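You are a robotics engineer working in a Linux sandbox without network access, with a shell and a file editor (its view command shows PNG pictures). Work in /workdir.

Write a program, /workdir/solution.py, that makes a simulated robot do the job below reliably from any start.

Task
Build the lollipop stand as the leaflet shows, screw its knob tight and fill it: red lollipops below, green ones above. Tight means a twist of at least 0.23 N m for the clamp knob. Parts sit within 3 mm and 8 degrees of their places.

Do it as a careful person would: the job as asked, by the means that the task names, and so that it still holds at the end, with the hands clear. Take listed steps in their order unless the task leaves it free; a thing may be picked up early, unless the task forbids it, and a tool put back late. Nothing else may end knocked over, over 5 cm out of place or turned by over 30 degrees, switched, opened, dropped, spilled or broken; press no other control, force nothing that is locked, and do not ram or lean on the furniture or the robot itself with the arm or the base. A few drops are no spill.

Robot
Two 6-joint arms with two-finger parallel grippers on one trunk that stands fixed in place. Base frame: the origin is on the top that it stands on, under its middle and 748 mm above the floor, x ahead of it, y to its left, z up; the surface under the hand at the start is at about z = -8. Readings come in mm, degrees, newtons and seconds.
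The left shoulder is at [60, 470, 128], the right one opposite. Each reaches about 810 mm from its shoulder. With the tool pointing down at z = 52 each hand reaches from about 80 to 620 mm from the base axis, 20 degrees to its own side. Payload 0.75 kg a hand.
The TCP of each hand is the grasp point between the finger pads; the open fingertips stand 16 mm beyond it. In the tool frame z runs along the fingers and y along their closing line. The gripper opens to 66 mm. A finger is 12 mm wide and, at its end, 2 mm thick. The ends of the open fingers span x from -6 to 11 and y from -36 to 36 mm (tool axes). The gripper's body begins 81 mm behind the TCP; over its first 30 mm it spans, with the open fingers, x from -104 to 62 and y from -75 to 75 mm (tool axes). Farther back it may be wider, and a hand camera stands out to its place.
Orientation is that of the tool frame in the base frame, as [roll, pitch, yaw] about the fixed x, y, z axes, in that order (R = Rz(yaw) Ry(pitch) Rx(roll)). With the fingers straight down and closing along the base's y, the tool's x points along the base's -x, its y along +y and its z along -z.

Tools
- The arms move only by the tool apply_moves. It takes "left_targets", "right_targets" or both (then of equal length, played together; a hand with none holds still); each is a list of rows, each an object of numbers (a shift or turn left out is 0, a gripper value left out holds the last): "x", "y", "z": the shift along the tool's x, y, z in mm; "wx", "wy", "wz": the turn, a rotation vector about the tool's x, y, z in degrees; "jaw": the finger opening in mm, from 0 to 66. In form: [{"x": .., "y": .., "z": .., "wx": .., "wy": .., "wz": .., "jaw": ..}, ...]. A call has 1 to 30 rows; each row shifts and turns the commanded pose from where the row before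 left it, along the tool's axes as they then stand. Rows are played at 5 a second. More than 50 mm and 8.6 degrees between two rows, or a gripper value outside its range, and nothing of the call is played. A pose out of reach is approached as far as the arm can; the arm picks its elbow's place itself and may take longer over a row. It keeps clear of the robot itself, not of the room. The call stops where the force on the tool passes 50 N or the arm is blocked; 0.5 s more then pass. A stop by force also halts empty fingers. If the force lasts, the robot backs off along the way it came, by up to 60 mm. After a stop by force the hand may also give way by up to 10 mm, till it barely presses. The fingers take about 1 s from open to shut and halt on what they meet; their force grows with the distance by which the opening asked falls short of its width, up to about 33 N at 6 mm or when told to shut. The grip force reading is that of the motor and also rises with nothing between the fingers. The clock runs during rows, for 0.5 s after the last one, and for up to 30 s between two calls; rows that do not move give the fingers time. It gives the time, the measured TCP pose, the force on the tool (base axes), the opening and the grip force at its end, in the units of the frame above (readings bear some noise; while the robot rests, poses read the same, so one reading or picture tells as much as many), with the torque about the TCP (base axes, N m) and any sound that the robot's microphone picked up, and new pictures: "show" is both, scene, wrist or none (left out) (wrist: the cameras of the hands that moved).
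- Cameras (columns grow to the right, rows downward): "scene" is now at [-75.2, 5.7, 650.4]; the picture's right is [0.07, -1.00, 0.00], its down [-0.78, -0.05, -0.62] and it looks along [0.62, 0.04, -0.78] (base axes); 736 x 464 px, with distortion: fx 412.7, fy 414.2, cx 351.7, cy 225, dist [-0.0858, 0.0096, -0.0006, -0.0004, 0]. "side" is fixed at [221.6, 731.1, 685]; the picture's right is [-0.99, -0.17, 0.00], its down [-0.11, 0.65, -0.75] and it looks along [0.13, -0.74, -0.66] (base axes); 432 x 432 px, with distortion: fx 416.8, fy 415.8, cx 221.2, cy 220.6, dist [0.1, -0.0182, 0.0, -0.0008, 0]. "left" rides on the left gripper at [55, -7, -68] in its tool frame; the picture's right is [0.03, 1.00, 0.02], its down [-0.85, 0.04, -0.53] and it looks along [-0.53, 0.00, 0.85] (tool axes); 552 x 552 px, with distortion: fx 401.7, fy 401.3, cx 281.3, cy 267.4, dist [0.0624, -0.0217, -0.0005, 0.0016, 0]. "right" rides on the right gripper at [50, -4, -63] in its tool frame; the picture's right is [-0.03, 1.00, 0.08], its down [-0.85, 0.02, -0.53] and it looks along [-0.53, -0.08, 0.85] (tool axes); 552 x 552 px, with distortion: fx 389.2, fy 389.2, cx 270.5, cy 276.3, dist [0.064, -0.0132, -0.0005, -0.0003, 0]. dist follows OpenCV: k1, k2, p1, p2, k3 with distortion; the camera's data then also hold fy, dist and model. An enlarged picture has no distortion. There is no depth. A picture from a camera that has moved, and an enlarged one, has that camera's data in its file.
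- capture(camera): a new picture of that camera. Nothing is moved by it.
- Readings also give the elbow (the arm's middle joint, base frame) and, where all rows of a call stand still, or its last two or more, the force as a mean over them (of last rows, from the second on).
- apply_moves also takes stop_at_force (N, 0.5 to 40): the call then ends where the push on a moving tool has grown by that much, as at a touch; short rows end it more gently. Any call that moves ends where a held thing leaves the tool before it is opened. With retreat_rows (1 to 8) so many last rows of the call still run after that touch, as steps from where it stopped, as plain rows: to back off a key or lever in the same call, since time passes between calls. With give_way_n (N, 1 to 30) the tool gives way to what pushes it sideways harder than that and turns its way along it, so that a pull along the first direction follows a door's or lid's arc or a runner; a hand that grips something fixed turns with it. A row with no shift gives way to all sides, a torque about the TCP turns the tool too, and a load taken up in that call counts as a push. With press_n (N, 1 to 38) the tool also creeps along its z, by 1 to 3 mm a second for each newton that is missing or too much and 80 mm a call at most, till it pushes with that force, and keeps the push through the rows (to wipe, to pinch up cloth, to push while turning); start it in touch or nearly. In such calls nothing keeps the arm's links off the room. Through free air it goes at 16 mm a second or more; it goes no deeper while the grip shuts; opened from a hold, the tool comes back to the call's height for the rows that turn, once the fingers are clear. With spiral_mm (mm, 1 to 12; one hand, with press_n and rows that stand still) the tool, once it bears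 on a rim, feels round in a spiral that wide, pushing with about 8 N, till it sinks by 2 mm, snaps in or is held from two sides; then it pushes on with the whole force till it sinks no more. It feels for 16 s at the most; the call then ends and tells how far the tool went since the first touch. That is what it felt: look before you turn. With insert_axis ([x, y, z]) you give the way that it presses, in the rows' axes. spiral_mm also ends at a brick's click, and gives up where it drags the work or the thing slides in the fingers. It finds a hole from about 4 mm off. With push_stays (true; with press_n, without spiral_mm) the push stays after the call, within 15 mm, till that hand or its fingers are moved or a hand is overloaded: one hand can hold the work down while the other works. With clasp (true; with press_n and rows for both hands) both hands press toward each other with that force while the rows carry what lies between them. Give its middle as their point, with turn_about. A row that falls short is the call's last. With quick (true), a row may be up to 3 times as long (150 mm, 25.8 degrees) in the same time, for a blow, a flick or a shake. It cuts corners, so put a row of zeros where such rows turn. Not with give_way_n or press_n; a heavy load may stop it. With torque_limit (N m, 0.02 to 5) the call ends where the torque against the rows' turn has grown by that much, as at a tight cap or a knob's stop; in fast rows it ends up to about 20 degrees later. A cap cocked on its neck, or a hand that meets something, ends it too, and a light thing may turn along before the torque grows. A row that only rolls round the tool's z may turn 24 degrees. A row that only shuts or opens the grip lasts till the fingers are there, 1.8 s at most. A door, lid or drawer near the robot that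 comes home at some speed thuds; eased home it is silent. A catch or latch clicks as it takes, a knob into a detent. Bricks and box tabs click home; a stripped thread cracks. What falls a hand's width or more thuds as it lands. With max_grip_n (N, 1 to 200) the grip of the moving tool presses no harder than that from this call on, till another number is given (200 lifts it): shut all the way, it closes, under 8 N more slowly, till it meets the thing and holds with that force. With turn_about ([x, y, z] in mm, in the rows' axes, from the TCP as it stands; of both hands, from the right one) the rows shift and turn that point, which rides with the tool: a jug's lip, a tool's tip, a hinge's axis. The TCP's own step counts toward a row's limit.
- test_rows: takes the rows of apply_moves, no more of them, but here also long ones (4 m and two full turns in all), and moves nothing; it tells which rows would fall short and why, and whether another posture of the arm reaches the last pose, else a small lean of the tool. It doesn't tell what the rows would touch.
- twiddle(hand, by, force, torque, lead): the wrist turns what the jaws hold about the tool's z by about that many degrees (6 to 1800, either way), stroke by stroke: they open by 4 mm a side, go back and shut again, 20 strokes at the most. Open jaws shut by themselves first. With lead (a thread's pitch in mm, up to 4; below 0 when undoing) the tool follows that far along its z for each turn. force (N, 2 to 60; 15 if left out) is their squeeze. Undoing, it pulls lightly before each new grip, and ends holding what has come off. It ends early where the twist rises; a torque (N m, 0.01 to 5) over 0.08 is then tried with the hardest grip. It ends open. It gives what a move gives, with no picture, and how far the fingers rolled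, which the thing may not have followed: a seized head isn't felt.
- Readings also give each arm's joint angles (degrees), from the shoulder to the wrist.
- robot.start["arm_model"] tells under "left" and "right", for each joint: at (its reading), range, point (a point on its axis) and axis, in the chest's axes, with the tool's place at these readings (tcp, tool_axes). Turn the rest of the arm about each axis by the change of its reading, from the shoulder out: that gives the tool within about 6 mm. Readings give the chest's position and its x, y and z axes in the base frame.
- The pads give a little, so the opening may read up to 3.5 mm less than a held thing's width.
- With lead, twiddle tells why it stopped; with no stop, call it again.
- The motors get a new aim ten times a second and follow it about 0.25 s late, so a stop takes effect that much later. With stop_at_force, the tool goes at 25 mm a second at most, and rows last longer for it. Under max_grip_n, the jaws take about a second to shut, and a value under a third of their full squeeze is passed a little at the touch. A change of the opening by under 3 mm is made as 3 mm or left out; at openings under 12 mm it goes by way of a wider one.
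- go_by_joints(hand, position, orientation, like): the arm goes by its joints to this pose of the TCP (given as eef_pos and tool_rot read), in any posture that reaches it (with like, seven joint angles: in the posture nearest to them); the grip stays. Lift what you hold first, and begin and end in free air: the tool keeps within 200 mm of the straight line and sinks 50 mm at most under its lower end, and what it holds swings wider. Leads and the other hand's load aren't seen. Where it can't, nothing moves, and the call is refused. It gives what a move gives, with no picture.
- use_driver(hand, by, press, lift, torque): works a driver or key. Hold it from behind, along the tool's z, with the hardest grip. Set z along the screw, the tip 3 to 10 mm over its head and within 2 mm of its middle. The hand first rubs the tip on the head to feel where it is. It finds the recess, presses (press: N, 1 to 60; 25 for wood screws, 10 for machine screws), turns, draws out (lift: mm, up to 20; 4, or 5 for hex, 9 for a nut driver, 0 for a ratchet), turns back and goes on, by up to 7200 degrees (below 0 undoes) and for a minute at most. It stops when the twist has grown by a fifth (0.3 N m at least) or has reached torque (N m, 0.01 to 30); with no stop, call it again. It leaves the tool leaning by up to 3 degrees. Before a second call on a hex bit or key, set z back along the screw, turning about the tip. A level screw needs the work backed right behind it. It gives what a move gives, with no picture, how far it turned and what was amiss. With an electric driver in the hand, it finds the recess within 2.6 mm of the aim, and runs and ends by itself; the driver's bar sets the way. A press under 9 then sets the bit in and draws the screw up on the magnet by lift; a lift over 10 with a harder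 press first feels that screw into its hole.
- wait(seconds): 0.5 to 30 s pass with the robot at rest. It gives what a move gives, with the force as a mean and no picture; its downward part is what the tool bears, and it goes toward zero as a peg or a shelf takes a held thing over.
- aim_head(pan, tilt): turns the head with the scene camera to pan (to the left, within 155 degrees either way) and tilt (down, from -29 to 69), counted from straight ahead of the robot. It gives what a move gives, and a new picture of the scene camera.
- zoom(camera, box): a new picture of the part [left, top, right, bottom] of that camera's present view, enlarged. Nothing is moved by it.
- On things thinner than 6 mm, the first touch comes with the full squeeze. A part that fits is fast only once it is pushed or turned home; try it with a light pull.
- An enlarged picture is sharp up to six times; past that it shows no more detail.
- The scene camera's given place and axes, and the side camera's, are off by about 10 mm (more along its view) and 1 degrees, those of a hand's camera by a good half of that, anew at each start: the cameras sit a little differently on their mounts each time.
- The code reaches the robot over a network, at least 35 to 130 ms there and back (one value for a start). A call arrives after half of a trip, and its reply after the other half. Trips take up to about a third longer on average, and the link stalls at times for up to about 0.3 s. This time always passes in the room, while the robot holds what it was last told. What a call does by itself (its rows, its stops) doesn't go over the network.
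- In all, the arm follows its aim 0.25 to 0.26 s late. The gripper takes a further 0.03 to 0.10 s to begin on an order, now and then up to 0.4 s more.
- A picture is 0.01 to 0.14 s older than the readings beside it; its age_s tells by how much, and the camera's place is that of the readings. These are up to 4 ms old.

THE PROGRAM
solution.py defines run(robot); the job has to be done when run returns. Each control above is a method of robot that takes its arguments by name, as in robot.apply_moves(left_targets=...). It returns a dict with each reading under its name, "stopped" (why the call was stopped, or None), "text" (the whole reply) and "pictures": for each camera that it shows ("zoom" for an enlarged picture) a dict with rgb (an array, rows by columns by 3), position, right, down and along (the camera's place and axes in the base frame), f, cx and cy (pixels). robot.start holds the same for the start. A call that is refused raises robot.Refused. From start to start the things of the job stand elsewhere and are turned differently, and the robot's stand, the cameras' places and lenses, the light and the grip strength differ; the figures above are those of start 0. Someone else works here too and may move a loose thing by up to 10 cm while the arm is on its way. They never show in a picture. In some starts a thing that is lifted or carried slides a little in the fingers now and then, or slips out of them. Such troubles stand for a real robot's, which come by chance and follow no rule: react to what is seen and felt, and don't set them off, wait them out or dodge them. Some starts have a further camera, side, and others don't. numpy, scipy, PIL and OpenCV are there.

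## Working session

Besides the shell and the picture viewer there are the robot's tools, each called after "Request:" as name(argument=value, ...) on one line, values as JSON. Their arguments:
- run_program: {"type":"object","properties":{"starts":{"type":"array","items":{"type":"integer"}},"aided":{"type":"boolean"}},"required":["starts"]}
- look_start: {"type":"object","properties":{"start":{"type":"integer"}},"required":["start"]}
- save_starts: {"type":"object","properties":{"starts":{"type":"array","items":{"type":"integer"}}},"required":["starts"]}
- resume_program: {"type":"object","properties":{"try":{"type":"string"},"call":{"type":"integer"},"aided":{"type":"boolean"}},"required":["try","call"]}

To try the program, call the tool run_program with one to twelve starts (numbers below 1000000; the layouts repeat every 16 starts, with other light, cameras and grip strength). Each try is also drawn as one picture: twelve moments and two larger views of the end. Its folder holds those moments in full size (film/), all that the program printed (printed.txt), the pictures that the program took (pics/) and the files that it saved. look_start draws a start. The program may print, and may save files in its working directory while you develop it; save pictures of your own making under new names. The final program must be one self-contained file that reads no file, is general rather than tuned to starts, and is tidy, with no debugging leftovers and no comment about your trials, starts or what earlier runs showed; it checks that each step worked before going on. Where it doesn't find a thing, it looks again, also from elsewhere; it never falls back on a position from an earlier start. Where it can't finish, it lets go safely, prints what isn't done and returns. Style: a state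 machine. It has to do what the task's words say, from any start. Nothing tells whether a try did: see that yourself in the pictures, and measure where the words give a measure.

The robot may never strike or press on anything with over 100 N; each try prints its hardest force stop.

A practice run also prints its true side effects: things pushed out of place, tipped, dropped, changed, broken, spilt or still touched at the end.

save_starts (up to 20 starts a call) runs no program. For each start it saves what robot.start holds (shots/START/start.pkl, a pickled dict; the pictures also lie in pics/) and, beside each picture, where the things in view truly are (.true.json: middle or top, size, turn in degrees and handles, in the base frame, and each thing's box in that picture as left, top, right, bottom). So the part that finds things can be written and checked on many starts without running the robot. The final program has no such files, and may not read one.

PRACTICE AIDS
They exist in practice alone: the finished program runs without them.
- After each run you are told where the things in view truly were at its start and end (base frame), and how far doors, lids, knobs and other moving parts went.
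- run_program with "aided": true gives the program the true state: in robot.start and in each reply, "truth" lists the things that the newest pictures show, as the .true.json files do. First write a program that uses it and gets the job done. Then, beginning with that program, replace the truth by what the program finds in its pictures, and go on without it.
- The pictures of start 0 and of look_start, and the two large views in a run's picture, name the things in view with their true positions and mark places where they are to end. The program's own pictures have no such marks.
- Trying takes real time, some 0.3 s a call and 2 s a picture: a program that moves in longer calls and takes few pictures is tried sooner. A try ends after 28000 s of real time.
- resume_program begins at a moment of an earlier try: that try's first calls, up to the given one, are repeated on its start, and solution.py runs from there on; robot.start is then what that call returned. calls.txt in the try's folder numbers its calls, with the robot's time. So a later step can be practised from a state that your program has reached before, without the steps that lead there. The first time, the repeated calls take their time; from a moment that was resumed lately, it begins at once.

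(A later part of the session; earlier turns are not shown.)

```bash
cd /workdir/dev; cat src/00_head.py src/10_geometry.py src/20_shapes.py src/30_arm.py
```

```text
"""Builds the lollipop stand, screws its knob tight and fills it with lollipops.

The robot first calibrates its joints and cameras on the lollipop heads.  It then keeps a
model of the table, in which every thing is a few convex solids.  The same solids are fitted
to the pictures, tell what hides what, and keep the arms clear.  The class Job at the end of
the file is the state machine.  Lengths are in mm, angles in radians, poses 4 x 4 matrices.
"""
import copy
import functools
import itertools
import math
from collections import Counter, namedtuple

import cv2
import numpy as np
from numpy.linalg import inv, norm
from scipy.optimize import nnls
from scipy.spatial import ConvexHull
from scipy.spatial.transform import Rotation

DEG = math.pi / 180
X, Y, Z = np.eye(3)
RANDOM = np.random.default_rng(0)


class Setback(Exception):
    """A step did not work."""


# ---------------------------------------------------------------------------- geometry

def unit(vectors):
    return vectors / (norm(vectors, axis=-1, keepdims=True) + 1e-12)


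def angle(a, b):
    return np.arccos(np.clip((unit(a) * unit(b)).sum(-1), -1, 1))


def shift(vector):
    pose = np.eye(4)
    pose[:3, 3] = vector
    return pose


def turn(vector):
    pose = np.eye(4)
    pose[:3, :3] = cv2.Rodrigues(np.array(vector, float))[0]
    return pose


def turn_of(pose):
    return Rotation.from_matrix(pose[:3, :3]).as_rotvec()


def put(pose, points):
    return points @ pose[:3, :3].T + pose[:3, 3]


def nudged(pose, step):
    """The pose shifted by step[:3] and turned on the spot by step[3:6], in the base's axes."""
    return shift(pose[:3, 3] + step[:3]) @ turn(step[3:6]) @ shift(-pose[:3, 3]) @ pose


def pointing(place, axis):
    """A pose at the place with its z along the axis and its y level."""
    return shift(place) @ turn(Z * math.atan2(axis[1], axis[0])) @ turn(Y * angle(axis, Z))


def swung(pose, axis):
    """The pose with its z brought along the axis by the least turn."""
    return nudged(pose, np.r_[0, 0, 0, unit(np.cross(pose[:3, 2], axis)) * angle(pose[:3, 2], axis)])


def best_step(score, spread, rounds=7, count=300):
    """Cross-entropy search round zero.  score(steps, blur) is sharp when blur reaches 0."""
    mean, root = np.zeros(len(spread)), np.eye(len(spread))
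    for blur in np.linspace(1, 0, rounds):
        steps = mean + RANDOM.normal(size=(count, len(spread))) @ root.T
        steps[0] = mean
        best = steps[np.argsort(-score(steps * spread, blur))[:count // 12]]
        mean = best.mean(0)
        root = np.linalg.cholesky(np.cov(best.T) + 0.15 * root @ root.T)
    return mean * spread


class Solid:
    """A convex piece.  One with a colour is looked for in pictures; margin is kept free."""

    def __init__(self, corners, colour=None, margin=0.0):
        hull = ConvexHull(corners)
        self.corners, self.colour, self.margin = hull.points[hull.vertices], colour, margin
        self.faces = np.unique(hull.equations.round(5), axis=0)
        self.middle = self.corners.mean(0)
        self.radius = norm(self.corners - self.middle, axis=1).max()
        marks = []
        for face, side in itertools.product(range(len(hull.simplices) if colour else 0), range(3)):
            other = hull.neighbors[face, side]
            normals = hull.equations[[face, other], :3]
            if other > face and normals[0] @ normals[1] < 0.99999:
                a, b = hull.points[np.delete(hull.simplices[face], side)]
                count = math.ceil(norm(b - a) / max(3, self.radius / 15))
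                marks += [[a + (b - a) * (k + 0.5) / count, (b - a) / count, *normals]
                          for k in range(count)]
        self.marks = np.array(marks)

    def outline(self, eye):
        """Points on the edges that show from the eye, with outward normals across the view."""
        points, runs, one, other = self.marks.transpose(1, 0, 2)
        sight = unit(eye - points)
        facing = [(sight * normals).sum(1) > 0 for normals in (one, other)]
        sharp = (one * other).sum(1) < 0.5
        normals = np.cross(runs, sight)
        keep = (facing[0] != facing[1]) | (facing[0] & sharp)
        keep &= norm(normals, axis=1) > 0.25 * norm(runs, axis=1)
        normals *= np.sign((normals * (points - self.middle)).sum(1, keepdims=True))
        return points[keep], unit(normals[keep]), (facing[0] != facing[1])[keep]

    def hides(self, eye, points, slack):
        """Which of the points lie behind or in the solid, grown by the slack."""
        height = self.faces[:, :3] @ eye + self.faces[:, 3] - slack
        rate = (points - eye) @ self.faces[:, :3].T + 1e-12
        meets = -height / rate
        enters = np.where(rate < 0, meets, 0).max(1, initial=0)
        return enters < np.where(rate > 0, meets, 1).min(1, initial=1)


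def box(x, y, z, colour=None, margin=0.0):
    return Solid(list(itertools.product(x, y, z)), colour, margin)


def prism(profile, half, colour=None, margin=0.0):
    """A profile of (x, z) pairs, drawn out by half to either side."""
    return Solid([(x, y, z) for x, z in profile for y in (-half, half)], colour, margin)


def lathe(profile, sides, colour=None, at=(0, 0), margin=0.0):
    """A solid of revolution from (radius, height) pairs; four sides make it square."""
    angles = (np.arange(sides) + 0.5) * 2 * math.pi / sides
    return Solid([(at[0] + r * math.cos(a), at[1] + r * math.sin(a), z)
                  for r, z in profile for a in angles], colour, margin)


class Body:
    """Solids that move as one, at a pose and enlarged by a scale."""

    def __init__(self, kind, pose, scale=1.0):
        self.kind, self.pose, self.scale, self.solids = kind, pose, scale, SHAPES[kind]

    @property
    def place(self):
        return self.pose[:3, 3]

    @property
    def axis(self):
        return self.pose[:3, 2]

    def at(self, pose, growth=1.0):
        twin = copy.copy(self)
        twin.pose, twin.scale = pose, self.scale * growth
        return twin

    def outward(self, points):
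        return put(self.pose, np.asarray(points) * self.scale)

    def inward(self, points):
        return (points - self.place) @ self.pose[:3, :3] / self.scale

    def rim(self, eye):
        """Points on the outlines that the coloured solids have from the eye."""
        return self.outward(np.vstack([solid.outline(self.inward(eye))[0]
                                       for solid in self.solids if solid.colour]))


def joined(bodies):
    """One body made of all, in the frame of the first."""
    whole = copy.copy(bodies[0])
    whole.solids = [Solid(whole.inward(body.outward(solid.corners)), solid.colour)
                    for body in bodies for solid in body.solids]
    return whole


class Crowd:
    """Bodies frozen where they are, or swept along a vector, for tests of distance and sight."""

    def __init__(self, bodies, sweep=None):
        self.pieces = [(body, solid) for body in bodies for solid in body.solids
                       if solid.colour != "hole"]
        self.corners = [body.outward(solid.corners) for body, solid in self.pieces]
        if sweep is not None:
            self.corners = [np.vstack([corners, corners + sweep]) for corners in self.corners]
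        self.margins = np.array([solid.margin for _, solid in self.pieces])
        self.low = np.array([corners.min(0) for corners in self.corners]).reshape(-1, 3)
        self.high = np.array([corners.max(0) for corners in self.corners]).reshape(-1, 3)

    def gap(self, other, enough):
        """The least distance to the other crowd less the margins, up to enough."""
        margins = self.margins[:, None] + other.margins
        apart = np.maximum(self.low[:, None] - other.high, other.low - self.high[:, None])
        bounds = norm(np.maximum(apart, 0), axis=2) - margins
        for i, j in zip(*np.nonzero(bounds < enough)):
            if bounds[i, j] < enough:
                enough = min(enough, distance(self.corners[i], other.corners[j]) - margins[i, j])
                if enough < -3:
                    break
        return enough

    def hides(self, eye, points, slack=-0.3):
        """Which of the points the eye cannot see."""
        hidden = np.zeros(len(points), bool)
        if not len(points):
            return hidden
        aim = points.mean(0) - eye
        middles = (self.low + self.high) / 2 - eye
        off = norm(middles - np.clip(middles @ aim / (aim @ aim), 0, 1)[:, None] * aim, axis=1)
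        reach = norm(points - eye - aim, axis=1).max() + norm(self.high - self.low, axis=1) / 2
        for i in np.nonzero(off < reach + slack)[0]:
            body, solid = self.pieces[i]
            hidden |= solid.hides(body.inward(eye), body.inward(points), slack)
        return hidden


def distance(one, other):
    """The distance between the convex hulls of two sets of corners."""
    system = np.zeros((5, len(one) + len(other)))
    system[:3] = np.vstack([one - one[0], one[0] - other]).T
    system[3, :len(one)] = system[4, len(one):] = 1e4
    return nnls(system, np.array([0, 0, 0, 1e4, 1e4]), maxiter=1000)[1]


# ------------------------------------------------------------------------------ shapes

HEAD = 12.0             # radius of a lollipop's head
STICK = 69.5            # from the middle of the head to the end of the stick
LYING = 81 * DEG        # how far a lollipop is tipped when it lies on the table
DISC = 4.3              # thickness of a tier's disc
HUB = 26.8              # height of a tier's hub, and of the knob
SOCKET = 25.5           # height of a socket's mouth over the tier's underside
COLLAR = 38.6           # height of the foot's collar, on which the large tier rests
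SLEEVE = 40.6           # height of the sleeve
THREAD = 6.5            # how far the knob is screwed down
POST = 148.0            # height of the foot with its post and stud
SOCKETS = {"large tier": [63.4 * unit(x * X + y * Y) for x in (-1, 1) for y in (-1, 1)],
           "small tier": [35.4 * way for way in (X, Y, -X, -Y)]}
STACK = {"large tier": COLLAR, "sleeve": COLLAR + HUB, "small tier": COLLAR + HUB + SLEEVE,
         "knob": COLLAR + 2 * HUB + SLEEVE}
BEARERS = {"red": "large tier", "green": "small tier"}


def hole(radius, height, sides, at=(0, 0)):
    """The dark mouth of a hole, which shows in pictures but takes up no room."""
    return lathe([(radius, height - 0.05), (radius, height + 0.05)], sides, "hole", at)


def tier_shape(kind, radius, colour):
    solids = [lathe([(radius, 0), (radius, DISC)], 48, colour),
              lathe([(15.1, DISC), (15.1, HUB)], 24, colour), hole(8.5, HUB, 4), hole(8.5, 0, 4)]
    for place in SOCKETS[kind]:
        solids += [lathe([(6.2, DISC), (6.2, SOCKET)], 14, colour, place),
                   hole(4.3, SOCKET, 10, place)]
    return solids


def lollipop_shape(colour):
    return [lathe([(4.7, 11.4), (10, 7), (HEAD, 0), (10.5, -6.2), (2.3, -15)], 14, colour),
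            lathe([(2.3, -15), (5.4, -21)], 8, colour),
            lathe([(1.7, -STICK), (1.7, -21)], 10, "white")]


def head_shape(colour):
    arc = np.arange(12, 180, 26) * DEG
    return [lathe(1.02 * HEAD * np.c_[np.sin(arc), np.cos(arc)], 14, colour)]


def finger_shape(side):
    def section(z, xs, ys):
        return [(x, side * y, z) for x in xs for y in ys]
    knuckle = section(-25, (-23, 16), (2.5, 22))
    return [Solid(section(16, (-4.5, 6.5), (0, 2)) + knuckle, margin=0.8),
            Solid(knuckle + section(-50, (-31, 26), (4, 29)) + section(-72, (-25, 20), (6, 29)),
                  margin=1.5)]


SHAPES = {
    "foot": [lathe([(61.5, 0), (61.5, 9.5), (12.8, 21.5)], 48, "red"),
             lathe([(12.8, 21.5), (12.8, COLLAR)], 20, "red"),
             lathe([(8.1, COLLAR), (8.1, 126), (4.6, 130.5)], 4, "metal"),
             lathe([(3.7, 130.5), (3.7, POST - 1)], 10, "metal")],
    "large tier": tier_shape("large tier", 75.0, "yellow"),
    "small tier": tier_shape("small tier", 45.0, "blue"),
    "sleeve": [lathe([(13.5, 0), (13.5, SLEEVE)], 24, "white"),
               hole(8.8, 0, 16), hole(8.8, SLEEVE, 16)],
    "knob": [lathe([(14.8, 0), (14.8, 21.7), (11.8, HUB)], 24, "black"), hole(4.2, 0, 10)],
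    "red": lollipop_shape("red"),
    "green": lollipop_shape("green"),
    "red head": head_shape("red"),
    "green head": head_shape("green"),
    "holder": [box((-101, 101), (-21, 21), (0, 13), "wood")]
    + [lathe([(6.6, 13), (6.6, 35.7)], 12, "white", (x, 0)) for x in (-81, -27, 27, 81)],
    "leaflet": [prism([(0, 4.7), (2.5, 3), (152.5, 263), (150, 264.7)], 210, "white", 2),
                prism([(1, 0), (194, 0), (194, 3), (1, 3)], 210),
                prism([(3, 0), (194, 0), (150, 255)], 130)],
    "table": [box((-300, 1000), (-900, 900), (-50, 0))],
    "headroom": [box((-300, 1000), (-900, 900), (0, 190)), box((450, 1000), (-900, 900), (0, 350))],
    "room": [lathe([(51, -20), (51, 0)], 20), lathe([(46, 0), (46, 40), (38, 56)], 20),
             prism([(-32, 0), (32, 0), (18, 70), (-46, 70)], 32, margin=5),
             prism([(-46, 70), (18, 70), (-88, 600), (-152, 600)], 32, margin=20),
             box((-200, -60), (-60, 60), (640, 760), margin=50),
             box((790, 900), (-900, 900), (0, 900)), box((-300, 900), (680, 900), (0, 900)),
             box((-300, 900), (-900, -680), (0, 900))],
    "reserve": [lathe([(57, 0), (57, 45), (45, 66)], 20)],
    "mount": [box((-200, 105), (-105, 105), (-148, -128)),
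              Solid([(x, y * side, z) for x, y in ((-200, 102), (56, 102), (102, 56))
                     for side in (-1, 1) for z in (-128, -118)]),
              lathe([(75, -128), (75, -50), (55, 20)], 12, margin=25)],
    "upper arm": [box((-25, 25), (-50, 50), (0, 320), margin=10),
                  box((0, 85), (-50, 50), (275, 325), margin=10)],
    "forearm": [box((-28, 28), (-50, 50), (-25, 200), margin=10),
                lathe([(45, 200), (45, 320)], 8, margin=10)],
    "hand": [box((-35, 27), (-77, 77), (-100, -69), margin=3),
             box((-42, 35), (-35, 35), (-225, -100), margin=5),
             box((-118, -40), (-25, 38), (-140, -92), margin=4)],
    "turning hand": [lathe([(28, 5), (62, 60), (62, 95)], 12), lathe([(85, 85), (128, 110), (128, 250)], 12)],
    "camera": [box((-14, 14), (-14, 14), (-28, 0), margin=3)],
    "left finger": finger_shape(1),
    "right finger": finger_shape(-1),
}


# -------------------------------------------------------------------------------- arms

UPPER_ARM = np.array([59.55, 0, 300])
FOREARM, HAND = 300.0, 199.7
LOWEST = np.array([-120, -75, 20, -170, 14, -170]) * DEG
HIGHEST = np.array([120, 66, 170, 170, 122, 170]) * DEG
PARKED = np.array([0, -25, 90, 0, 100, 0]) * DEG
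SAG = np.array([0, 0.145, 0.11, 0.53, 0.16, 1.0]) * DEG     # for each N m of weight
DRAG = np.array([0, 0.085, 0.062, 0.05, 0.06, 0]) * DEG     # by friction, for each N m
PLAY = 0.14 * DEG                                           # by friction, with no weight
FAST, SLOW, GENTLE = 36.0, 9.0, 3.0                         # mm a row
TOUCH, LIGHT = 0.7, 1.75                                    # N of grip
SERVO = 3.0                                                 # N for each mm that the jaws fall short


class Arm:
    """One arm.  Its joint angles and poses are the true ones, as far as calibration knows."""

    def __init__(self, robot, side):
        self.robot, self.side, self.other = robot, side, None
        self.nominal = shift([60, 470 if side == "left" else -470, 127.9])
        self.shoulder = self.nominal    # the readings keep to the nominal one
        self.signs = np.array([-1, 1, 1, -1, 1, -1]) if side == "left" else np.ones(6)
        self.error = np.zeros(6)        # true joint angles less those read
        self.trim = np.zeros(6)         # what the motors have lately fallen short by
        self.load = self.hold = None    # the body in the fingers, and its pose in the tool frame
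        self.pinch = None               # the opening that the jaws aim at in a light grip
        self.note(robot.start)
        self.command = self.tool        # the pose that the motors aim at
        self.anchored = False           # whether that is known exactly
        self.lens = Picture(robot.start["pictures"][side])
        self.camera = inv(self.tool) @ self.lens.pose

    def note(self, reply):
        pose = shift(reply[self.side + "_eef_pos"])
        pose[:3, :3] = Rotation.from_euler("xyz", reply[self.side + "_tool_rot"], True).as_matrix()
        self.read = np.delete(reply[self.side + "_joint angles"], 2) * self.signs * DEG
        finer = self.solve(self.shoulder @ inv(self.nominal) @ pose)
        if finer is not None and abs(finer - self.read).max() < DEG:
            self.read = finer
        self.opening = reply[self.side + "_grip_width"]
        self.squeeze = reply[self.side + "_finger_force"]
        if self.pinch:
            self.squeeze = (self.squeeze + SERVO * (self.opening - self.pinch)) / 2
        self.reply = reply

    @property
    def joints(self):
        return self.read + self.error

    @property
    def tool(self):
        return self.tool_at(self.joints)

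    def frames(self, joints):
        """The pose of the link behind each joint."""
        frames, pose = [], self.shoulder
        steps = (0, 0, UPPER_ARM, FOREARM * Z, 0, 0)
        for step, axis, value in zip(steps, (Z, Y, Y, Z, Y, Z), joints):
            link = turn(axis * value)
            link[:3, 3] = step
            pose = pose @ link
            frames.append(pose)
        return frames

    def tool_at(self, joints):
        return self.frames(joints)[5] @ shift(HAND * Z)

    def solve(self, pose):
        pose = inv(self.shoulder) @ pose
        wrist = pose[:3, 3] - HAND * pose[:3, 2]
        upper, crook = norm(UPPER_ARM), math.atan2(UPPER_ARM[0], UPPER_ARM[2])
        cosine = (wrist @ wrist - upper ** 2 - FOREARM ** 2) / (2 * upper * FOREARM)
        if abs(cosine) > 1:
            return None
        waist, bend = math.atan2(wrist[1], wrist[0]), math.acos(cosine)
        lean = (math.atan2(math.hypot(wrist[0], wrist[1]), wrist[2])
                - math.atan2(FOREARM * math.sin(bend), upper + FOREARM * cosine))
        rest = turn(-Y * (lean + bend)) @ turn(-Z * waist) @ pose
        return np.array([waist, lean - crook, bend + crook, math.atan2(rest[1, 2], rest[0, 2]),
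                         math.atan2(math.hypot(rest[0, 2], rest[1, 2]), rest[2, 2]),
                         math.atan2(rest[2, 1], -rest[2, 0])])

    def leeway(self, joints):
        """How far the nearest joint limit is."""
        return min((joints - self.error - LOWEST).min(), (HIGHEST - joints + self.error).min())

    def reach(self, pose, leeway=0.0):
        """The joint angles for a tool pose, or None."""
        joints = self.solve(pose)
        return None if joints is None or self.leeway(joints) < leeway else joints

    def bodies(self, joints=None, opening=None):
        """The hand, its fingers and camera, the forearm and the upper arm."""
        frames = self.frames(self.joints if joints is None else joints)
        tool = frames[5] @ shift(HAND * Z)
        half = Y * (self.opening if opening is None else opening) / 2
        return [Body("left finger", tool @ shift(half)), Body("right finger", tool @ shift(-half)),
                Body("hand", tool), Body("camera", tool @ self.camera),
                Body("forearm", frames[2]), Body("upper arm", frames[1])]

    def carried(self, joints=None):
        """The load as a list of bodies."""
        tool = self.tool if joints is None else self.tool_at(joints)
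        return [self.load.at(tool @ self.hold)] if self.load else []

    def weight(self, joints):
        """The torque of the arm's own weight at each joint, in N m."""
        frames = self.frames(joints)
        masses = ((1, 0.79, (22, 0, 207)), (2, 0.32, (0, 0, 106)), (3, 0.41, (0, 0, -49)),
                  (4, 0.115, (0, 0, 47)), (5, 0.84, (-17, 0, 102)))
        torques = []
        for joint, (frame, axis) in enumerate(zip(frames, (2, 1, 1, 2, 1, 2))):
            lever = sum(mass * (put(frames[link], np.array(middle)) - frame[:3, 3])
                        for link, mass, middle in masses if link >= joint)
            torques.append(9.81e-3 * (frame[1, axis] * lever[0] - frame[0, axis] * lever[1]))
        return np.array(torques)

    def send(self, rows):
        """Plays up to 30 rows.  Tells why they were cut short, if they were."""
        reply = self.robot.apply_moves(**{self.side + "_targets": rows})
        for arm in (self, self.other):
            arm.note(reply)
            if reply["stopped"]:    # the next rows of both arms count from where they are
                arm.command, arm.anchored = arm.tool_at(arm.read), False
        if "out of reach" in reply["text"]:
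            self.command, self.anchored = self.tool_at(self.read), False
            return "a pose is out of its reach"
        return reply["stopped"]

    def play(self, poses, pause=0):
        """Makes the motors aim at the poses in turn, and then rest for so many rows."""
        for first in range(0, len(poses), 29):
            felt = self.squeeze > TOUCH
            rows, self.command = rows_through(self.command, poses[first:first + 29])
            if why := self.send(rows + [{"x": 0}] * pause):
                raise Setback(f"the {self.side} arm stopped: {why}")
            if self.load and felt and self.squeeze <= TOUCH:
                raise Setback(f"the {self.side} fingers no longer feel the {self.load.kind}")

    def allows(self, path):
        """Whether the robot's own check lets the arm go through the joint angles."""
        lengths = np.cumsum([0, *norm(np.diff(path, axis=0), axis=1)])
        stations = np.array([np.interp(np.linspace(0, lengths[-1], 30), lengths, column)
                             for column in np.transpose(path)]).T
        rows, _ = rows_through(self.command, [self.aim(joints) for joints in stations])
        reply = self.robot.test_rows(**{self.side + "_targets": rows})
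        trace("  oracle", reply["text"][-220:]) if "fall short" in reply["text"] else 0  # DEV
        return "fall short" not in reply["text"]

    def anchor(self):
        """In free air: makes the motors aim at a known pose, where the arm is."""
        self.trim = np.zeros(6)
        aim = self.aim(self.joints)
        pose = self.nominal @ inv(self.shoulder) @ aim
        turns = Rotation.from_matrix(pose[:3, :3]).as_euler("xyz", True)
        self.note(self.robot.go_by_joints(
            hand=self.side, position=pose[:3, 3].tolist(), orientation=turns.tolist(),
            like=np.insert(self.read * self.signs / DEG, 2, 0).tolist()))
        self.command, self.anchored = aim, True

    def follow(self, path, speed):
        """Goes through the joint angles, leading each joint by its sag and its friction."""
        dense = np.vstack([np.linspace(a, b, math.ceil(abs(b - a).max() / (3 * DEG)), False)
                           for a, b in zip(path, path[1:])] + [path[-1]])
        poses = [self.tool_at(joints) for joints in dense]
        lengths = [max(norm(b[:3, 3] - a[:3, 3]), 230 * norm(b[:3, :3] - a[:3, :3]), 250 * swing)
                   for a, b, swing in zip(poses, poses[1:], abs(np.diff(dense, axis=0)).max(1))]
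        lengths = np.cumsum([0] + lengths)
        count = math.ceil(lengths[-1] / speed) + 2
        strides = np.cumsum([min(k + 1, count - k, 3) for k in range(count)])
        stations = np.array([np.interp(strides / strides[-1] * lengths[-1], lengths, column)
                             for column in dense.T]).T
        ways = np.clip(np.diff(stations, axis=0, prepend=dense[:1]) / (0.01 * DEG), -1, 1)
        aims = [self.command]
        for joints, way in zip(stations, ways):
            aims += poses_between(aims[-1], self.aim(joints, way), 48, 8.4 * DEG)
        self.play(aims[1:], 1)

    def aim(self, joints, way=0):
        """The pose that the motors must aim at for the joints to get there, each going its way."""
        weight = self.weight(joints)
        lead = self.trim - SAG * weight + (PLAY + DRAG * abs(weight)) * way
        return self.tool_at(joints - self.error + lead)

    def line(self, start, goal, leeway=-3 * DEG):
        """Joint angles along the straight way between two tool poses, or None."""
        path = [self.reach(pose, leeway) for pose in (start, *poses_between(start, goal, 8, 4 * DEG))]
        if any(joints is None for joints in path) or abs(np.diff(path, axis=0)).max() > 25 * DEG:
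            return None
        return path

    def slide(self, goal, speed=SLOW):
        """Goes straight to a tool pose."""
        path = self.line(self.tool, goal)
        if path is None:
            raise Setback(f"the {self.side} arm cannot go straight there")
        self.follow(path, speed)
        return path[-1]

    def settle(self, goal, speed=SLOW):
        """Goes straight to a tool pose in free air, and learns what it falls short by."""
        wanted = self.slide(goal, speed)
        self.trim = np.clip(self.trim + 0.7 * (wanted - self.joints), -1.5 * DEG, 1.5 * DEG)

    def arrive(self, goal, back, tolerance):
        """Comes to a tool pose from the way back, and again till it meets it."""
        self.settle(shift(10 * back) @ goal)
        for limit in (tolerance, tolerance, 1.5 * tolerance, 3.5):
            self.settle(goal, GENTLE)
            miss = self.tool[:3, 3] - goal[:3, 3]
            trace("  arrive", miss, turn_of(self.tool @ inv(goal)) / DEG)  # DEV
            if not self.load and self.squeeze > LIGHT:      # the open fingers are bent aside
                goal = shift(2 * Z) @ goal
            elif norm(miss - 0.5 * (miss @ back) * back) < limit:
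                return
            self.slide(shift(8 * back) @ goal)
        raise Setback(f"the {self.side} hand does not get to its place")

    def grip(self, opening, pinch=None):
        self.pinch = pinch
        self.send([{"jaw": float(np.clip(opening, 0, 66))}])
        trace("  grip stop", self.reply["stopped"][:70], self.opening, self.squeeze) if self.reply["stopped"] and "held thing" not in self.reply["stopped"] else 0  # DEV

    def clasp(self, width):
        """Takes a soft thing lightly and lifts it a little.  Gives the tool's pose at the grip.

        The jaws move by 3 mm at least, so they open between tries that each go a millimetre
        farther.  They are asked to stay wider than they get: if they halt short of the opening
        asked, the robot bears down, and if they halt just there, it takes them for empty."""
        self.grip(width + 5)
        for _ in range(20):
            gripped = self.tool
            self.grip(self.opening - 2.1, self.opening - 3)
            if self.squeeze > LIGHT:
                self.grip(self.opening + 1, self.pinch)
                trace("  on table", self.opening, self.squeeze)  # DEV
                self.slide(shift(6 * Z) @ gripped, GENTLE)
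                trace("  lifted", self.opening, self.squeeze, (self.tool - gripped)[:3, 3])  # DEV
                if self.squeeze > 0.75 * LIGHT:     # or else the fingertips only rubbed the table
                    break
                self.slide(shift(1.5 * Z) @ gripped, GENTLE)
            if self.opening < width - 5:
                break
            self.grip(self.opening + 5)
            self.grip(self.opening - 3)
        return gripped

    def holds(self, width):
        return self.squeeze > TOUCH and width - 5 < self.opening < width + 3

    def roll(self, turned):
        """Turns the last joint alone."""
        self.play([self.command @ turn(Z * turned)])

    @property
    def twist(self):
        """The torque against a roll to the right, with the wrist's own friction, in N m."""
        return -self.tool_at(self.read)[:3, 2] @ self.reply[self.side + "_ft_torque"]


def poses_between(start, goal, stride, swing):
    """Poses along the straight way after the start, no farther apart than stride and swing."""
    step = np.r_[goal[:3, 3] - start[:3, 3], turn_of(goal @ inv(start))]
    count = math.ceil(max(norm(step[:3]) / stride, norm(step[3:]) / swing, 1))
    return [nudged(start, step * (k + 1) / count) for k in range(count)]


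def rows_through(aim, poses):
    """Rows from the aim through the poses, rounded as the robot rounds them, and their end."""
    rows = []
    for pose in poses:
        move = inv(aim) @ pose
        step, swing = move[:3, 3].round(1), (turn_of(move) / DEG).round(2)
        aim = aim @ shift(step) @ turn(swing * DEG)
        rows.append(dict(zip(("x", "y", "z", "wx", "wy", "wz"), np.r_[step, swing].tolist())))
    return rows, aim
```

```bash
cd /workdir/dev; cat src/90_job.py
```

```text
# ------------------------------------------------------------------------ state machine

ORDER = ["foot", *STACK, *["red"] * 4, *["green"] * 4]      # the leaflet's steps
ROUNDS = 16     # rounds of looking and trying that one step may take
STROKE = 300 * DEG      # by which the knob is turned with one grip
TIGHT = 0.23    # N m that the task asks for


def lower_end(thing):
    return thing.outward(-STICK * Z) if thing.kind in LOLLIPOPS else thing.place


def off_seat(thing, seat):
    """How far the thing's lower end is from where it belongs."""
    return lower_end(thing) - lower_end(thing.at(seated(seat)))


def is_home(thing, seat):
    miss, rest = off_seat(thing, seat), THREAD if thing.kind == "knob" else 0
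    return norm(miss[:2]) < 4 and miss[2] < rest + 4 and angle(thing.axis, Z) < 9 * DEG


def aligned(pose, seat, kind):
    """The thing's pose brought to the seat by the least turn."""
    goal = seated(seat)
    spin = turn_of(inv(goal) @ swung(pose, goal[:3, 2]))[2]
    if kind in SOCKETS:
        spin = round(spin / (90 * DEG)) * 90 * DEG
    return goal @ turn(Z * spin)


class Job:
    """Each state is a method that does its step, checks it and returns the next state."""

    def __init__(self, robot):
        self.robot, self.rig = robot, Rig(robot)
        self.survey = Survey(self.rig)
        self.calibrated = self.tight = False
        self.rounds = Counter()                 # for each step
        self.thing, self.seats = None, []       # what is being handled, and where it belongs
        self.take = self.leave = None           # the moves planned for it
        self.tries = 0                          # to mount it as it is held
        self.twists = []                        # as read while the knob turned freely
        self.twist = 0.0                        # what the knob has borne
        self.jammed = False                     # whether the knob has got stiff too high up

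    def run(self):
        state = self.calibrate
        state = getattr(self, getattr(self, "resume", "calibrate"))  # DEV
        while state:
            self.resume = state.__name__; trace("STATE", self.resume); snapshot(self); checkpoint(self)  # DEV
            try:
                state = state()
            except Exception as trouble:    # whatever it is, the hands must still be freed
                print(f"Setback in {state.__name__}: {trouble}")
                trace("SETBACK", trouble, "" if isinstance(trouble, (Setback, self.robot.Refused)) else "BUG " + traceback.format_exc().replace("\n", " | "))  # DEV
                state = self.recover if self.may_go_on() else self.give_up

    def missing(self):
        built = Counter(part.kind for part in self.survey.stand)
        return list((Counter(ORDER) - built).elements())

    def may_go_on(self):
        step = len(self.missing()), self.tight
        self.rounds[step] += 1
        return self.rounds[step] <= ROUNDS

    # The states.

    def calibrate(self):
        """Raises the arms, and finds out where they and the cameras truly are."""
        rig = self.rig
        for arm in rig.arms:
            arm.anchor()
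            raised = np.r_[arm.joints[0], PARKED[1:5], arm.joints[5]]
            arm.follow([arm.joints, raised], FAST)
            arm.follow([raised, PARKED], FAST)
        rig.things = [Body("headroom", np.eye(4))]
        calibration = Calibration(rig)
        calibration.find_marks()
        for arm in rig.arms:
            calibration.tour(arm)
        calibration.solve()
        rig.things = []
        self.survey.find_leaflet(calibration.album)
        self.calibrated = True
        return self.look

    def look(self):
        """Brings the model of the table up to date."""
        self.rig.park()
        self.survey.update()
        return self.choose if self.may_go_on() else self.give_up

    def choose(self):
        """Picks the thing for the next step."""
        survey = self.survey
        if self.leave and self.arm.load:
            return self.replan
        if survey.built("knob") and not self.tight:
            return self.steady
        if not self.missing():
            return self.finish
        self.thing = min(survey.loose(self.missing()[0]), default=None,
                         key=lambda thing: survey.visits(thing) + len(survey.burdens(thing)))
        return self.inspect if self.thing else self.search

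    def search(self):
        """Looks from elsewhere for a thing that the head does not see."""
        kind = self.missing()[0]
        if not self.survey.search(kind):
            raise Setback(f"no {kind} is to be found")
        return self.choose

    def inspect(self):
        """Takes a close look at the chosen thing."""
        self.thing = self.survey.inspect(self.thing)
        if self.thing is None:
            return self.look
        if self.thing.kind == "foot":
            self.survey.stand.append(self.thing)
            return self.choose
        return self.plan

    def plan(self):
        """Plans the thing's moves, or turns to another one that must first get out of its way."""
        survey, thing = self.survey, self.thing
        self.seats = free_seats(thing.kind, survey.stand) if thing.kind == self.missing()[0] else []
        planner = Planner(self.rig, thing, self.seats)
        in_the_way = [other for other in survey.burdens(thing) if survey.visits(other) < 4]
        if not in_the_way:
            if plan := planner.plan():
                self.take, self.leave = plan
                return self.pick
            in_the_way = [other for other in survey.near(Crowd([thing]), [*STACK, *LOLLIPOPS], 30)
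                          if other is not thing and survey.visits(other) < 2]
        if in_the_way:
            self.thing = min(in_the_way, key=survey.visits)
            return self.inspect
        if thing.kind in LOLLIPOPS and (move := planner.dragging()):
            trace("plan", thing.kind, "takes by the stick", move.cost, move.tool[:3, 2], move.site.way, move.opening)  # DEV
            self.take = self.leave = move
            return self.drag
        raise Setback(f"no hand can take the {thing.kind} where it lies")

    def pick(self):
        """Takes the thing and lifts it."""
        arm = self.arm
        arm.hold = self.close_on(self.thing, self.take)
        arm.load, self.tries = self.thing, 0
        self.survey.forget(self.thing)
        gripped = arm.tool
        for step in self.take.site.way:
            arm.slide(shift(step) @ gripped)
        return self.aim if self.leave.site.seat else self.lay

    def drag(self):
        """Sweeps a lollipop whose head no hand can get at aside, its stick loose in the fingers."""
        arm, way = self.arm, shift(self.take.site.way[0])
        self.approach(self.thing, self.take)
        arm.slide(way @ arm.tool, GENTLE)
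        self.thing.pose = way @ self.thing.pose
        self.rig.withdraw(arm)
        self.survey.forget(self.thing)
        return self.look

    def replan(self):
        """Finds a new way to mount what is held or, failing that, to lay it down."""
        self.rig.travel(self.arm.other, PARKED)
        planner = Planner(self.rig, self.thing, self.seats)
        grasp = self.leave.grasp._replace(hold=self.arm.hold)
        self.tries += 1
        leave = (self.tries < 4 and planner.mount(grasp)) or planner.lay(grasp)
        if leave is None:
            raise Setback(f"there is no place to lay the {self.thing.kind} down")
        self.leave = leave
        return self.aim if leave.site.seat else self.lay

    def lay(self):
        """Lays the load on the table."""
        leave, arm = self.leave, self.arm
        tool = leave.site.pose @ inv(arm.hold)
        self.rig.travel(arm, arm.reach(shift(leave.site.way[-1]) @ leave.tool))
        arm.settle(shift(10 * Z) @ tool)
        arm.slide(tool, GENTLE)
        return self.release

    def aim(self):
        """Holds the load over its seat, and measures from two sides how it sits in the fingers."""
        rig, arm, leave = self.rig, self.arm, self.leave
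        rig.travel(arm, arm.reach(shift(leave.site.way[-1]) @ leave.tool))
        arm.hold = inv(arm.tool) @ self.measured(arm.carried()[0]).pose
        as_planned = norm(turn_of(self.seated_tool() @ inv(leave.tool))) < 7 * DEG
        return self.insert if as_planned else self.replan

    def insert(self):
        """Lowers the load to its seat, and checks that it is there before it is let go."""
        arm, seat = self.arm, self.leave.site.seat
        for _ in range(3):
            arm.arrive(shift((seat.depth + 5) * Z) @ self.seated_tool(), Z, 0.7)
            held = arm.carried()[0]
            pictures = self.survey.on_stand(self.glance(), held)
            found, share = fit(held, pictures, self.survey.around(), 0.7, 0.5)
            trace("glance", found.place - held.place, turn_of(found.pose @ inv(held.pose)) / DEG, share, "off", off_seat(found, seat))  # DEV
            if share < 0.35:
                return self.again("has slid in the fingers")
            arm.hold = inv(arm.tool) @ found.pose
            if norm(off_seat(found, seat)[:2]) < 0.8:
                break
        tool = self.seated_tool()
        rest = THREAD * self.thing.scale if self.thing.kind == "knob" else 0
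        for height in np.linspace(seat.depth, rest - 2, math.ceil(seat.depth / 10) + 1)[1:]:
            goal = shift(height * Z) @ tool
            arm.slide(goal, GENTLE)
            trace("down", height, arm.tool[:3, 3] - goal[:3, 3], turn_of(arm.tool @ inv(tool)) / DEG, arm.reply[arm.side + "_force"], arm.opening)  # DEV
            if not self.work_in(goal, 3.5 + max(rest - height, 0)):
                break
        found = self.measured(arm.carried()[0])
        arm.hold = inv(arm.tool) @ found.pose
        trace("seated", off_seat(found, seat), found.axis)  # DEV
        return self.release if is_home(found, seat) else self.again("did not go home")

    def release(self):
        """Lets go of the load.  A part on the table that clings to a finger is gripped anew."""
        arm, thing, seat = self.arm, self.thing, self.leave.site.seat
        thing.pose, arm.load = arm.tool @ arm.hold, None
        self.rig.things.append(thing)
        arm.grip(self.leave.opening)
        if not seat and thing.kind in STACK and not self.survey.spot(thing, thing.pose, arm):
            arm.grip(0)
            arm.grip(self.leave.opening)
        self.rig.withdraw(arm)
        return self.verify if seat else self.look

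    def verify(self):
        """Checks that the thing stays in its seat with the hand off it."""
        thing, seat = self.thing, self.leave.site.seat
        thing.pose = self.measured(thing).pose
        trace("mounted", thing.kind, off_seat(thing, seat), thing.axis)  # DEV
        if not is_home(thing, seat):
            site = Site(thing.pose, [(seat.depth + HOVER - off_seat(thing, seat)[2]) * Z])
            _, plan, _ = Planner(self.rig, thing, self.seats).options(site)
            if plan is None or not self.may_go_on():
                raise Setback(f"the {thing.kind} does not sit in its place")
            self.take, self.leave = plan
            return self.pick
        if thing.kind in STACK:
            thing.pose = aligned(thing.pose, seat, thing.kind)
        self.survey.stand.append(thing)
        return self.look

    def steady(self):
        """Holds the stand by a socket, so that it cannot turn along with the knob."""
        tier, knob = (self.survey.built(kind)[0] for kind in ("large tier", "knob"))
        ghosts = [Body("turning hand", knob.pose), *self.arm.bodies(self.over_knob(0))[4:]]
        move = Planner(self.rig, tier, more=ghosts).steadying(self.arm.other)
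        if move is None:
            raise Setback("the free hand cannot hold the stand")
        self.close_on(tier, move)
        self.twists = []
        return self.unscrew if self.jammed else self.screw

    def unscrew(self):
        """Turns a jammed knob back by one stroke."""
        self.grip_knob(STROKE / 2)
        for _ in range(20):
            self.arm.roll(-STROKE / 20)
        self.jammed = False
        return self.screw

    def screw(self):
        """Turns the knob by one stroke, or till the twist rises."""
        arm = self.arm
        self.grip_knob(-STROKE / 2)
        while arm.joints[5] < STROKE / 2:
            arm.roll(STROKE / 20)
            self.twists.append(arm.twist)
            if arm.twist > min(np.median(self.twists), 0.1) + 0.15:
                trace("stiff", np.array(self.twists[-20:]))  # DEV
                return self.tighten
        trace("stroke", np.array(self.twists[-20:]), arm.tool[:3, 3], arm.reply[arm.side + "_force"], arm.other.tool[:3, 3])  # DEV
        if len(self.twists) > 12 * 20:
            raise Setback("the knob turns without getting tight")
        return self.screw

    def tighten(self):
        """Turns the knob on in small steps, till the twist stays well over what is asked."""
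        arm, twists = self.arm, [0, 0, 0]
        friction = np.clip(np.median(self.twists), 0, 0.1)
        self.grip_knob(-STROKE / 4)
        while len(twists) < 30 and min(twists[-3:]) < 1.6 * TIGHT and twists[-1] < 2.5 * TIGHT:
            arm.roll((3 if twists[-1] < 1.6 * TIGHT else 1) * DEG)
            twists.append(arm.twist - friction)
            trace("twist", twists[-1], arm.joints[5] / DEG, arm.tool[:3, 3], arm.reply[arm.side + "_force"], arm.other.tool[:3, 3], arm.reply[arm.other.side + "_force"])  # DEV
        arm.roll(-4 * DEG)
        self.twist = max(map(min, zip(twists, twists[1:], twists[2:])))
        return self.check_knob if self.twist > 1.2 * TIGHT else self.screw

    def check_knob(self):
        """Lets go of the stand, and checks that the knob has come down on the small tier."""
        self.open_up(self.arm)
        self.open_up(self.arm.other)
        knob = self.survey.built("knob")[0]
        gap = off_seat(self.measured(knob), self.leave.site.seat)[2]
        trace("knob gap", gap, self.twist, len(self.twists))  # DEV
        self.jammed = gap > 3
        if self.jammed:
            raise Setback("the knob is stiff before it is down")
        print(f"The knob is tight with a twist of {self.twist:.2f} N m.")
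        self.tight = True
        return self.look

    def recover(self):
        """After a setback: frees the hands."""
        if not self.calibrated:
            return self.calibrate
        if self.leave and self.arm.load and not self.arm.holds(self.leave.grasp.width):
            return self.check_load
        self.free_hands()
        return self.look

    def check_load(self):
        """Finds out what has become of a load that the fingers no longer feel."""
        arm, site = self.arm, self.leave.site
        load = arm.carried()[0]
        miss = lower_end(load) - lower_end(load.at(site.pose))
        arrived = norm(miss) < 12
        if arrived or not self.survey.spot(load, load.pose, arm, 4):
            print(f"The {load.kind} has slipped out of the fingers.")
            if site.seat and norm(miss[:2]) < 5:
                arm.hold = inv(arm.tool) @ aligned(load.pose, site.seat, load.kind)
                return self.release
            if arrived:
                return self.release
            arm.load = None
        self.free_hands()
        return self.look

    def finish(self):
        """The job is done, and the arms are parked."""
        print("The stand is built, tight and filled.")

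    def give_up(self):
        """Lays down what is held, draws the hands back and tells what is not done."""
        self.seats = []
        for _ in range(4):
            try:
                self.free_hands()
                if self.leave and self.arm.load:
                    self.replan()
                    self.lay()
                    self.release()
                self.rig.park()
                break
            except Exception as trouble:
                print(f"Setback in clearing the hands: {trouble}")
        print("Not done:", ", ".join(self.missing() + ["tightening the knob"] * (not self.tight)))

    # What the states share.

    @property
    def arm(self):
        return self.leave.grasp.arm

    def approach(self, thing, move):
        """Brings the open fingers round the thing if it is still there.  Gives its pose."""
        rig, arm = self.rig, move.grasp.arm
        rig.tried.append(move.tool)
        rig.travel(arm.other, PARKED)
        arm.grip(move.opening)
        rig.travel(arm, arm.reach(move.tool @ shift(-BACK * Z)))
        found = self.survey.spot(thing, move.site.pose, arm)
        if not found:
            raise Setback(f"the {thing.kind} is no longer where it was")
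        arm.arrive(found.pose @ inv(move.grasp.hold), -move.tool[:3, 2], 1.0)
        return found.pose

    def close_on(self, thing, move):
        """Grips the thing.  Gives its pose in the tool frame."""
        arm, hold, width, _ = move.grasp
        pose = self.approach(thing, move)
        if thing.kind in LOLLIPOPS:
            gripped = arm.clasp(width)
        else:
            arm.grip(0)
            gripped = arm.tool
        trace("grip", arm.opening, width, arm.reply[arm.side + "_finger_force"])  # DEV
        if not arm.holds(width):
            arm.grip(move.opening)
            raise Setback(f"the fingers did not close on the {thing.kind}")
        miss = (inv(gripped) @ pose @ inv(hold))[:3, 3]
        return shift(miss * (1, 0, 1)) @ hold

    def over_knob(self, height, roll=0.0):
        """The joint angles with which the hand is that far over its grip on the knob."""
        knob = self.survey.built("knob")[0]
        joints = self.arm.solve(knob.pose @ shift((24 + height) * Z) @ turn(Y * math.pi))
        if joints is None:
            raise Setback("the knob is out of reach")
        return np.r_[joints[:5], roll]

    def grip_knob(self, roll):
        """Takes a new grip on the knob, and bears down on it lightly."""
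        rig, arm = self.rig, self.arm
        self.open_up(arm)
        arm.grip(self.leave.opening)
        rig.travel(arm, self.over_knob(35, roll))
        picture = rig.picture(arm)
        if not self.survey.fit_stand([picture], [self.survey.stand[0].pose], 2):
            raise Setback("the stand is no longer where it was")
        show("screw", [picture], self.survey.stand)  # DEV
        arm.arrive(arm.tool_at(self.over_knob(0, roll)), Z, 1.0)
        arm.grip(0)
        if not arm.holds(self.leave.grasp.width):
            raise Setback("the fingers did not close on the knob")
        arm.slide(shift(-4 * Z) @ arm.tool, GENTLE)

    def seated_tool(self):
        """The tool's pose that brings the load to its seat, as it is held now."""
        hold = self.arm.hold
        return aligned(self.leave.tool @ hold, self.leave.site.seat, self.thing.kind) @ inv(hold)

    def scene(self):
        """The middle and the radius of a ball round the stand and a load over it."""
        foot = self.survey.stand[0]
        return foot.outward(105 * Z), 125 * foot.scale

    def glance(self):
        """Pictures of the stand by the head and by the free hand, from where that is."""
        return [self.rig.close_up(*self.scene(), arm) for arm in (None, self.arm.other)]

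    def measured(self, thing):
        """The thing at its seat or over it, fitted from two sides against the stand."""
        survey, arm, leave, seat = self.survey, self.arm, self.leave, self.leave.site.seat
        mouth = lower_end(thing.at(seated(seat))) + (seat.depth + 2) * Z
        points = np.vstack([np.linspace(mouth, mouth + 36 * Z, 14),
                            mouth + 12 * np.array([X, Y, -X, -Y]), landmarks(seat.bearer, 6)])
        ghosts = arm.bodies(arm.reach(leave.tool))[2:]
        ghosts += arm.bodies(arm.reach(leave.tool @ shift(-BACK * Z)))[2:]
        pictures = survey.views(arm.other, thing, points, self.glance(), self.scene(),
                                (12, 45), ghosts)
        pictures = survey.on_stand(pictures, thing)
        found, share = survey.refit(thing, pictures)
        trace("measured", found.place - thing.place, turn_of(found.pose @ inv(thing.pose)) / DEG if thing.kind not in LOLLIPOPS else found.axis, len(pictures), share)  # DEV
        show("measured", pictures, [found, *survey.stand])  # DEV
        if share < 0.33:
            survey.forget(thing)
            raise Setback(f"the {thing.kind} is not to be seen at its seat")
        return found

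    def work_in(self, goal, lag):
        """Where the load has stuck on its way down, stirs it lightly.  Tells whether it went."""
        arm = self.arm
        for radius in (1.5, 2.5):
            if arm.tool[2, 3] - goal[2, 3] < lag:
                break
            twist = 3 * radius * DEG if self.thing.kind in SOCKETS else 0
            load = goal @ arm.hold
            poses = [nudged(load, np.r_[radius * math.cos(phase), radius * math.sin(phase), 0,
                                        0, 0, twist * math.sin(phase)]) @ inv(arm.hold)
                     for phase in np.arange(0, 361, 45) * DEG]
            path = [arm.reach(pose, -3 * DEG) for pose in (goal, *poses, goal)]
            arm.follow([joints for joints in path if joints is not None], GENTLE)
            trace("stirred", radius, arm.tool[:3, 3] - goal[:3, 3])  # DEV
        return arm.tool[2, 3] - goal[2, 3] < lag

    def again(self, why):
        """Lifts the load off its seat for another try."""
        print(f"The {self.thing.kind} {why}.")
        seat = self.leave.site.seat
        rise = seat.depth + HOVER - off_seat(self.arm.carried()[0], seat)[2]
        self.arm.slide(shift(rise * Z) @ self.arm.tool)
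        return self.replan

    def open_up(self, arm):
        """Frees a hand that holds on to something or is near things."""
        if arm.squeeze > TOUCH and not arm.load:
            arm.grip(arm.opening + 12)
        self.rig.withdraw(arm)

    def free_hands(self):
        for arm in sorted(self.rig.arms, key=lambda arm: -arm.tool[2, 3]):
            self.open_up(arm)


def run(robot):
    robot = Recorder(robot)  # DEV
    Job(robot).run()
```

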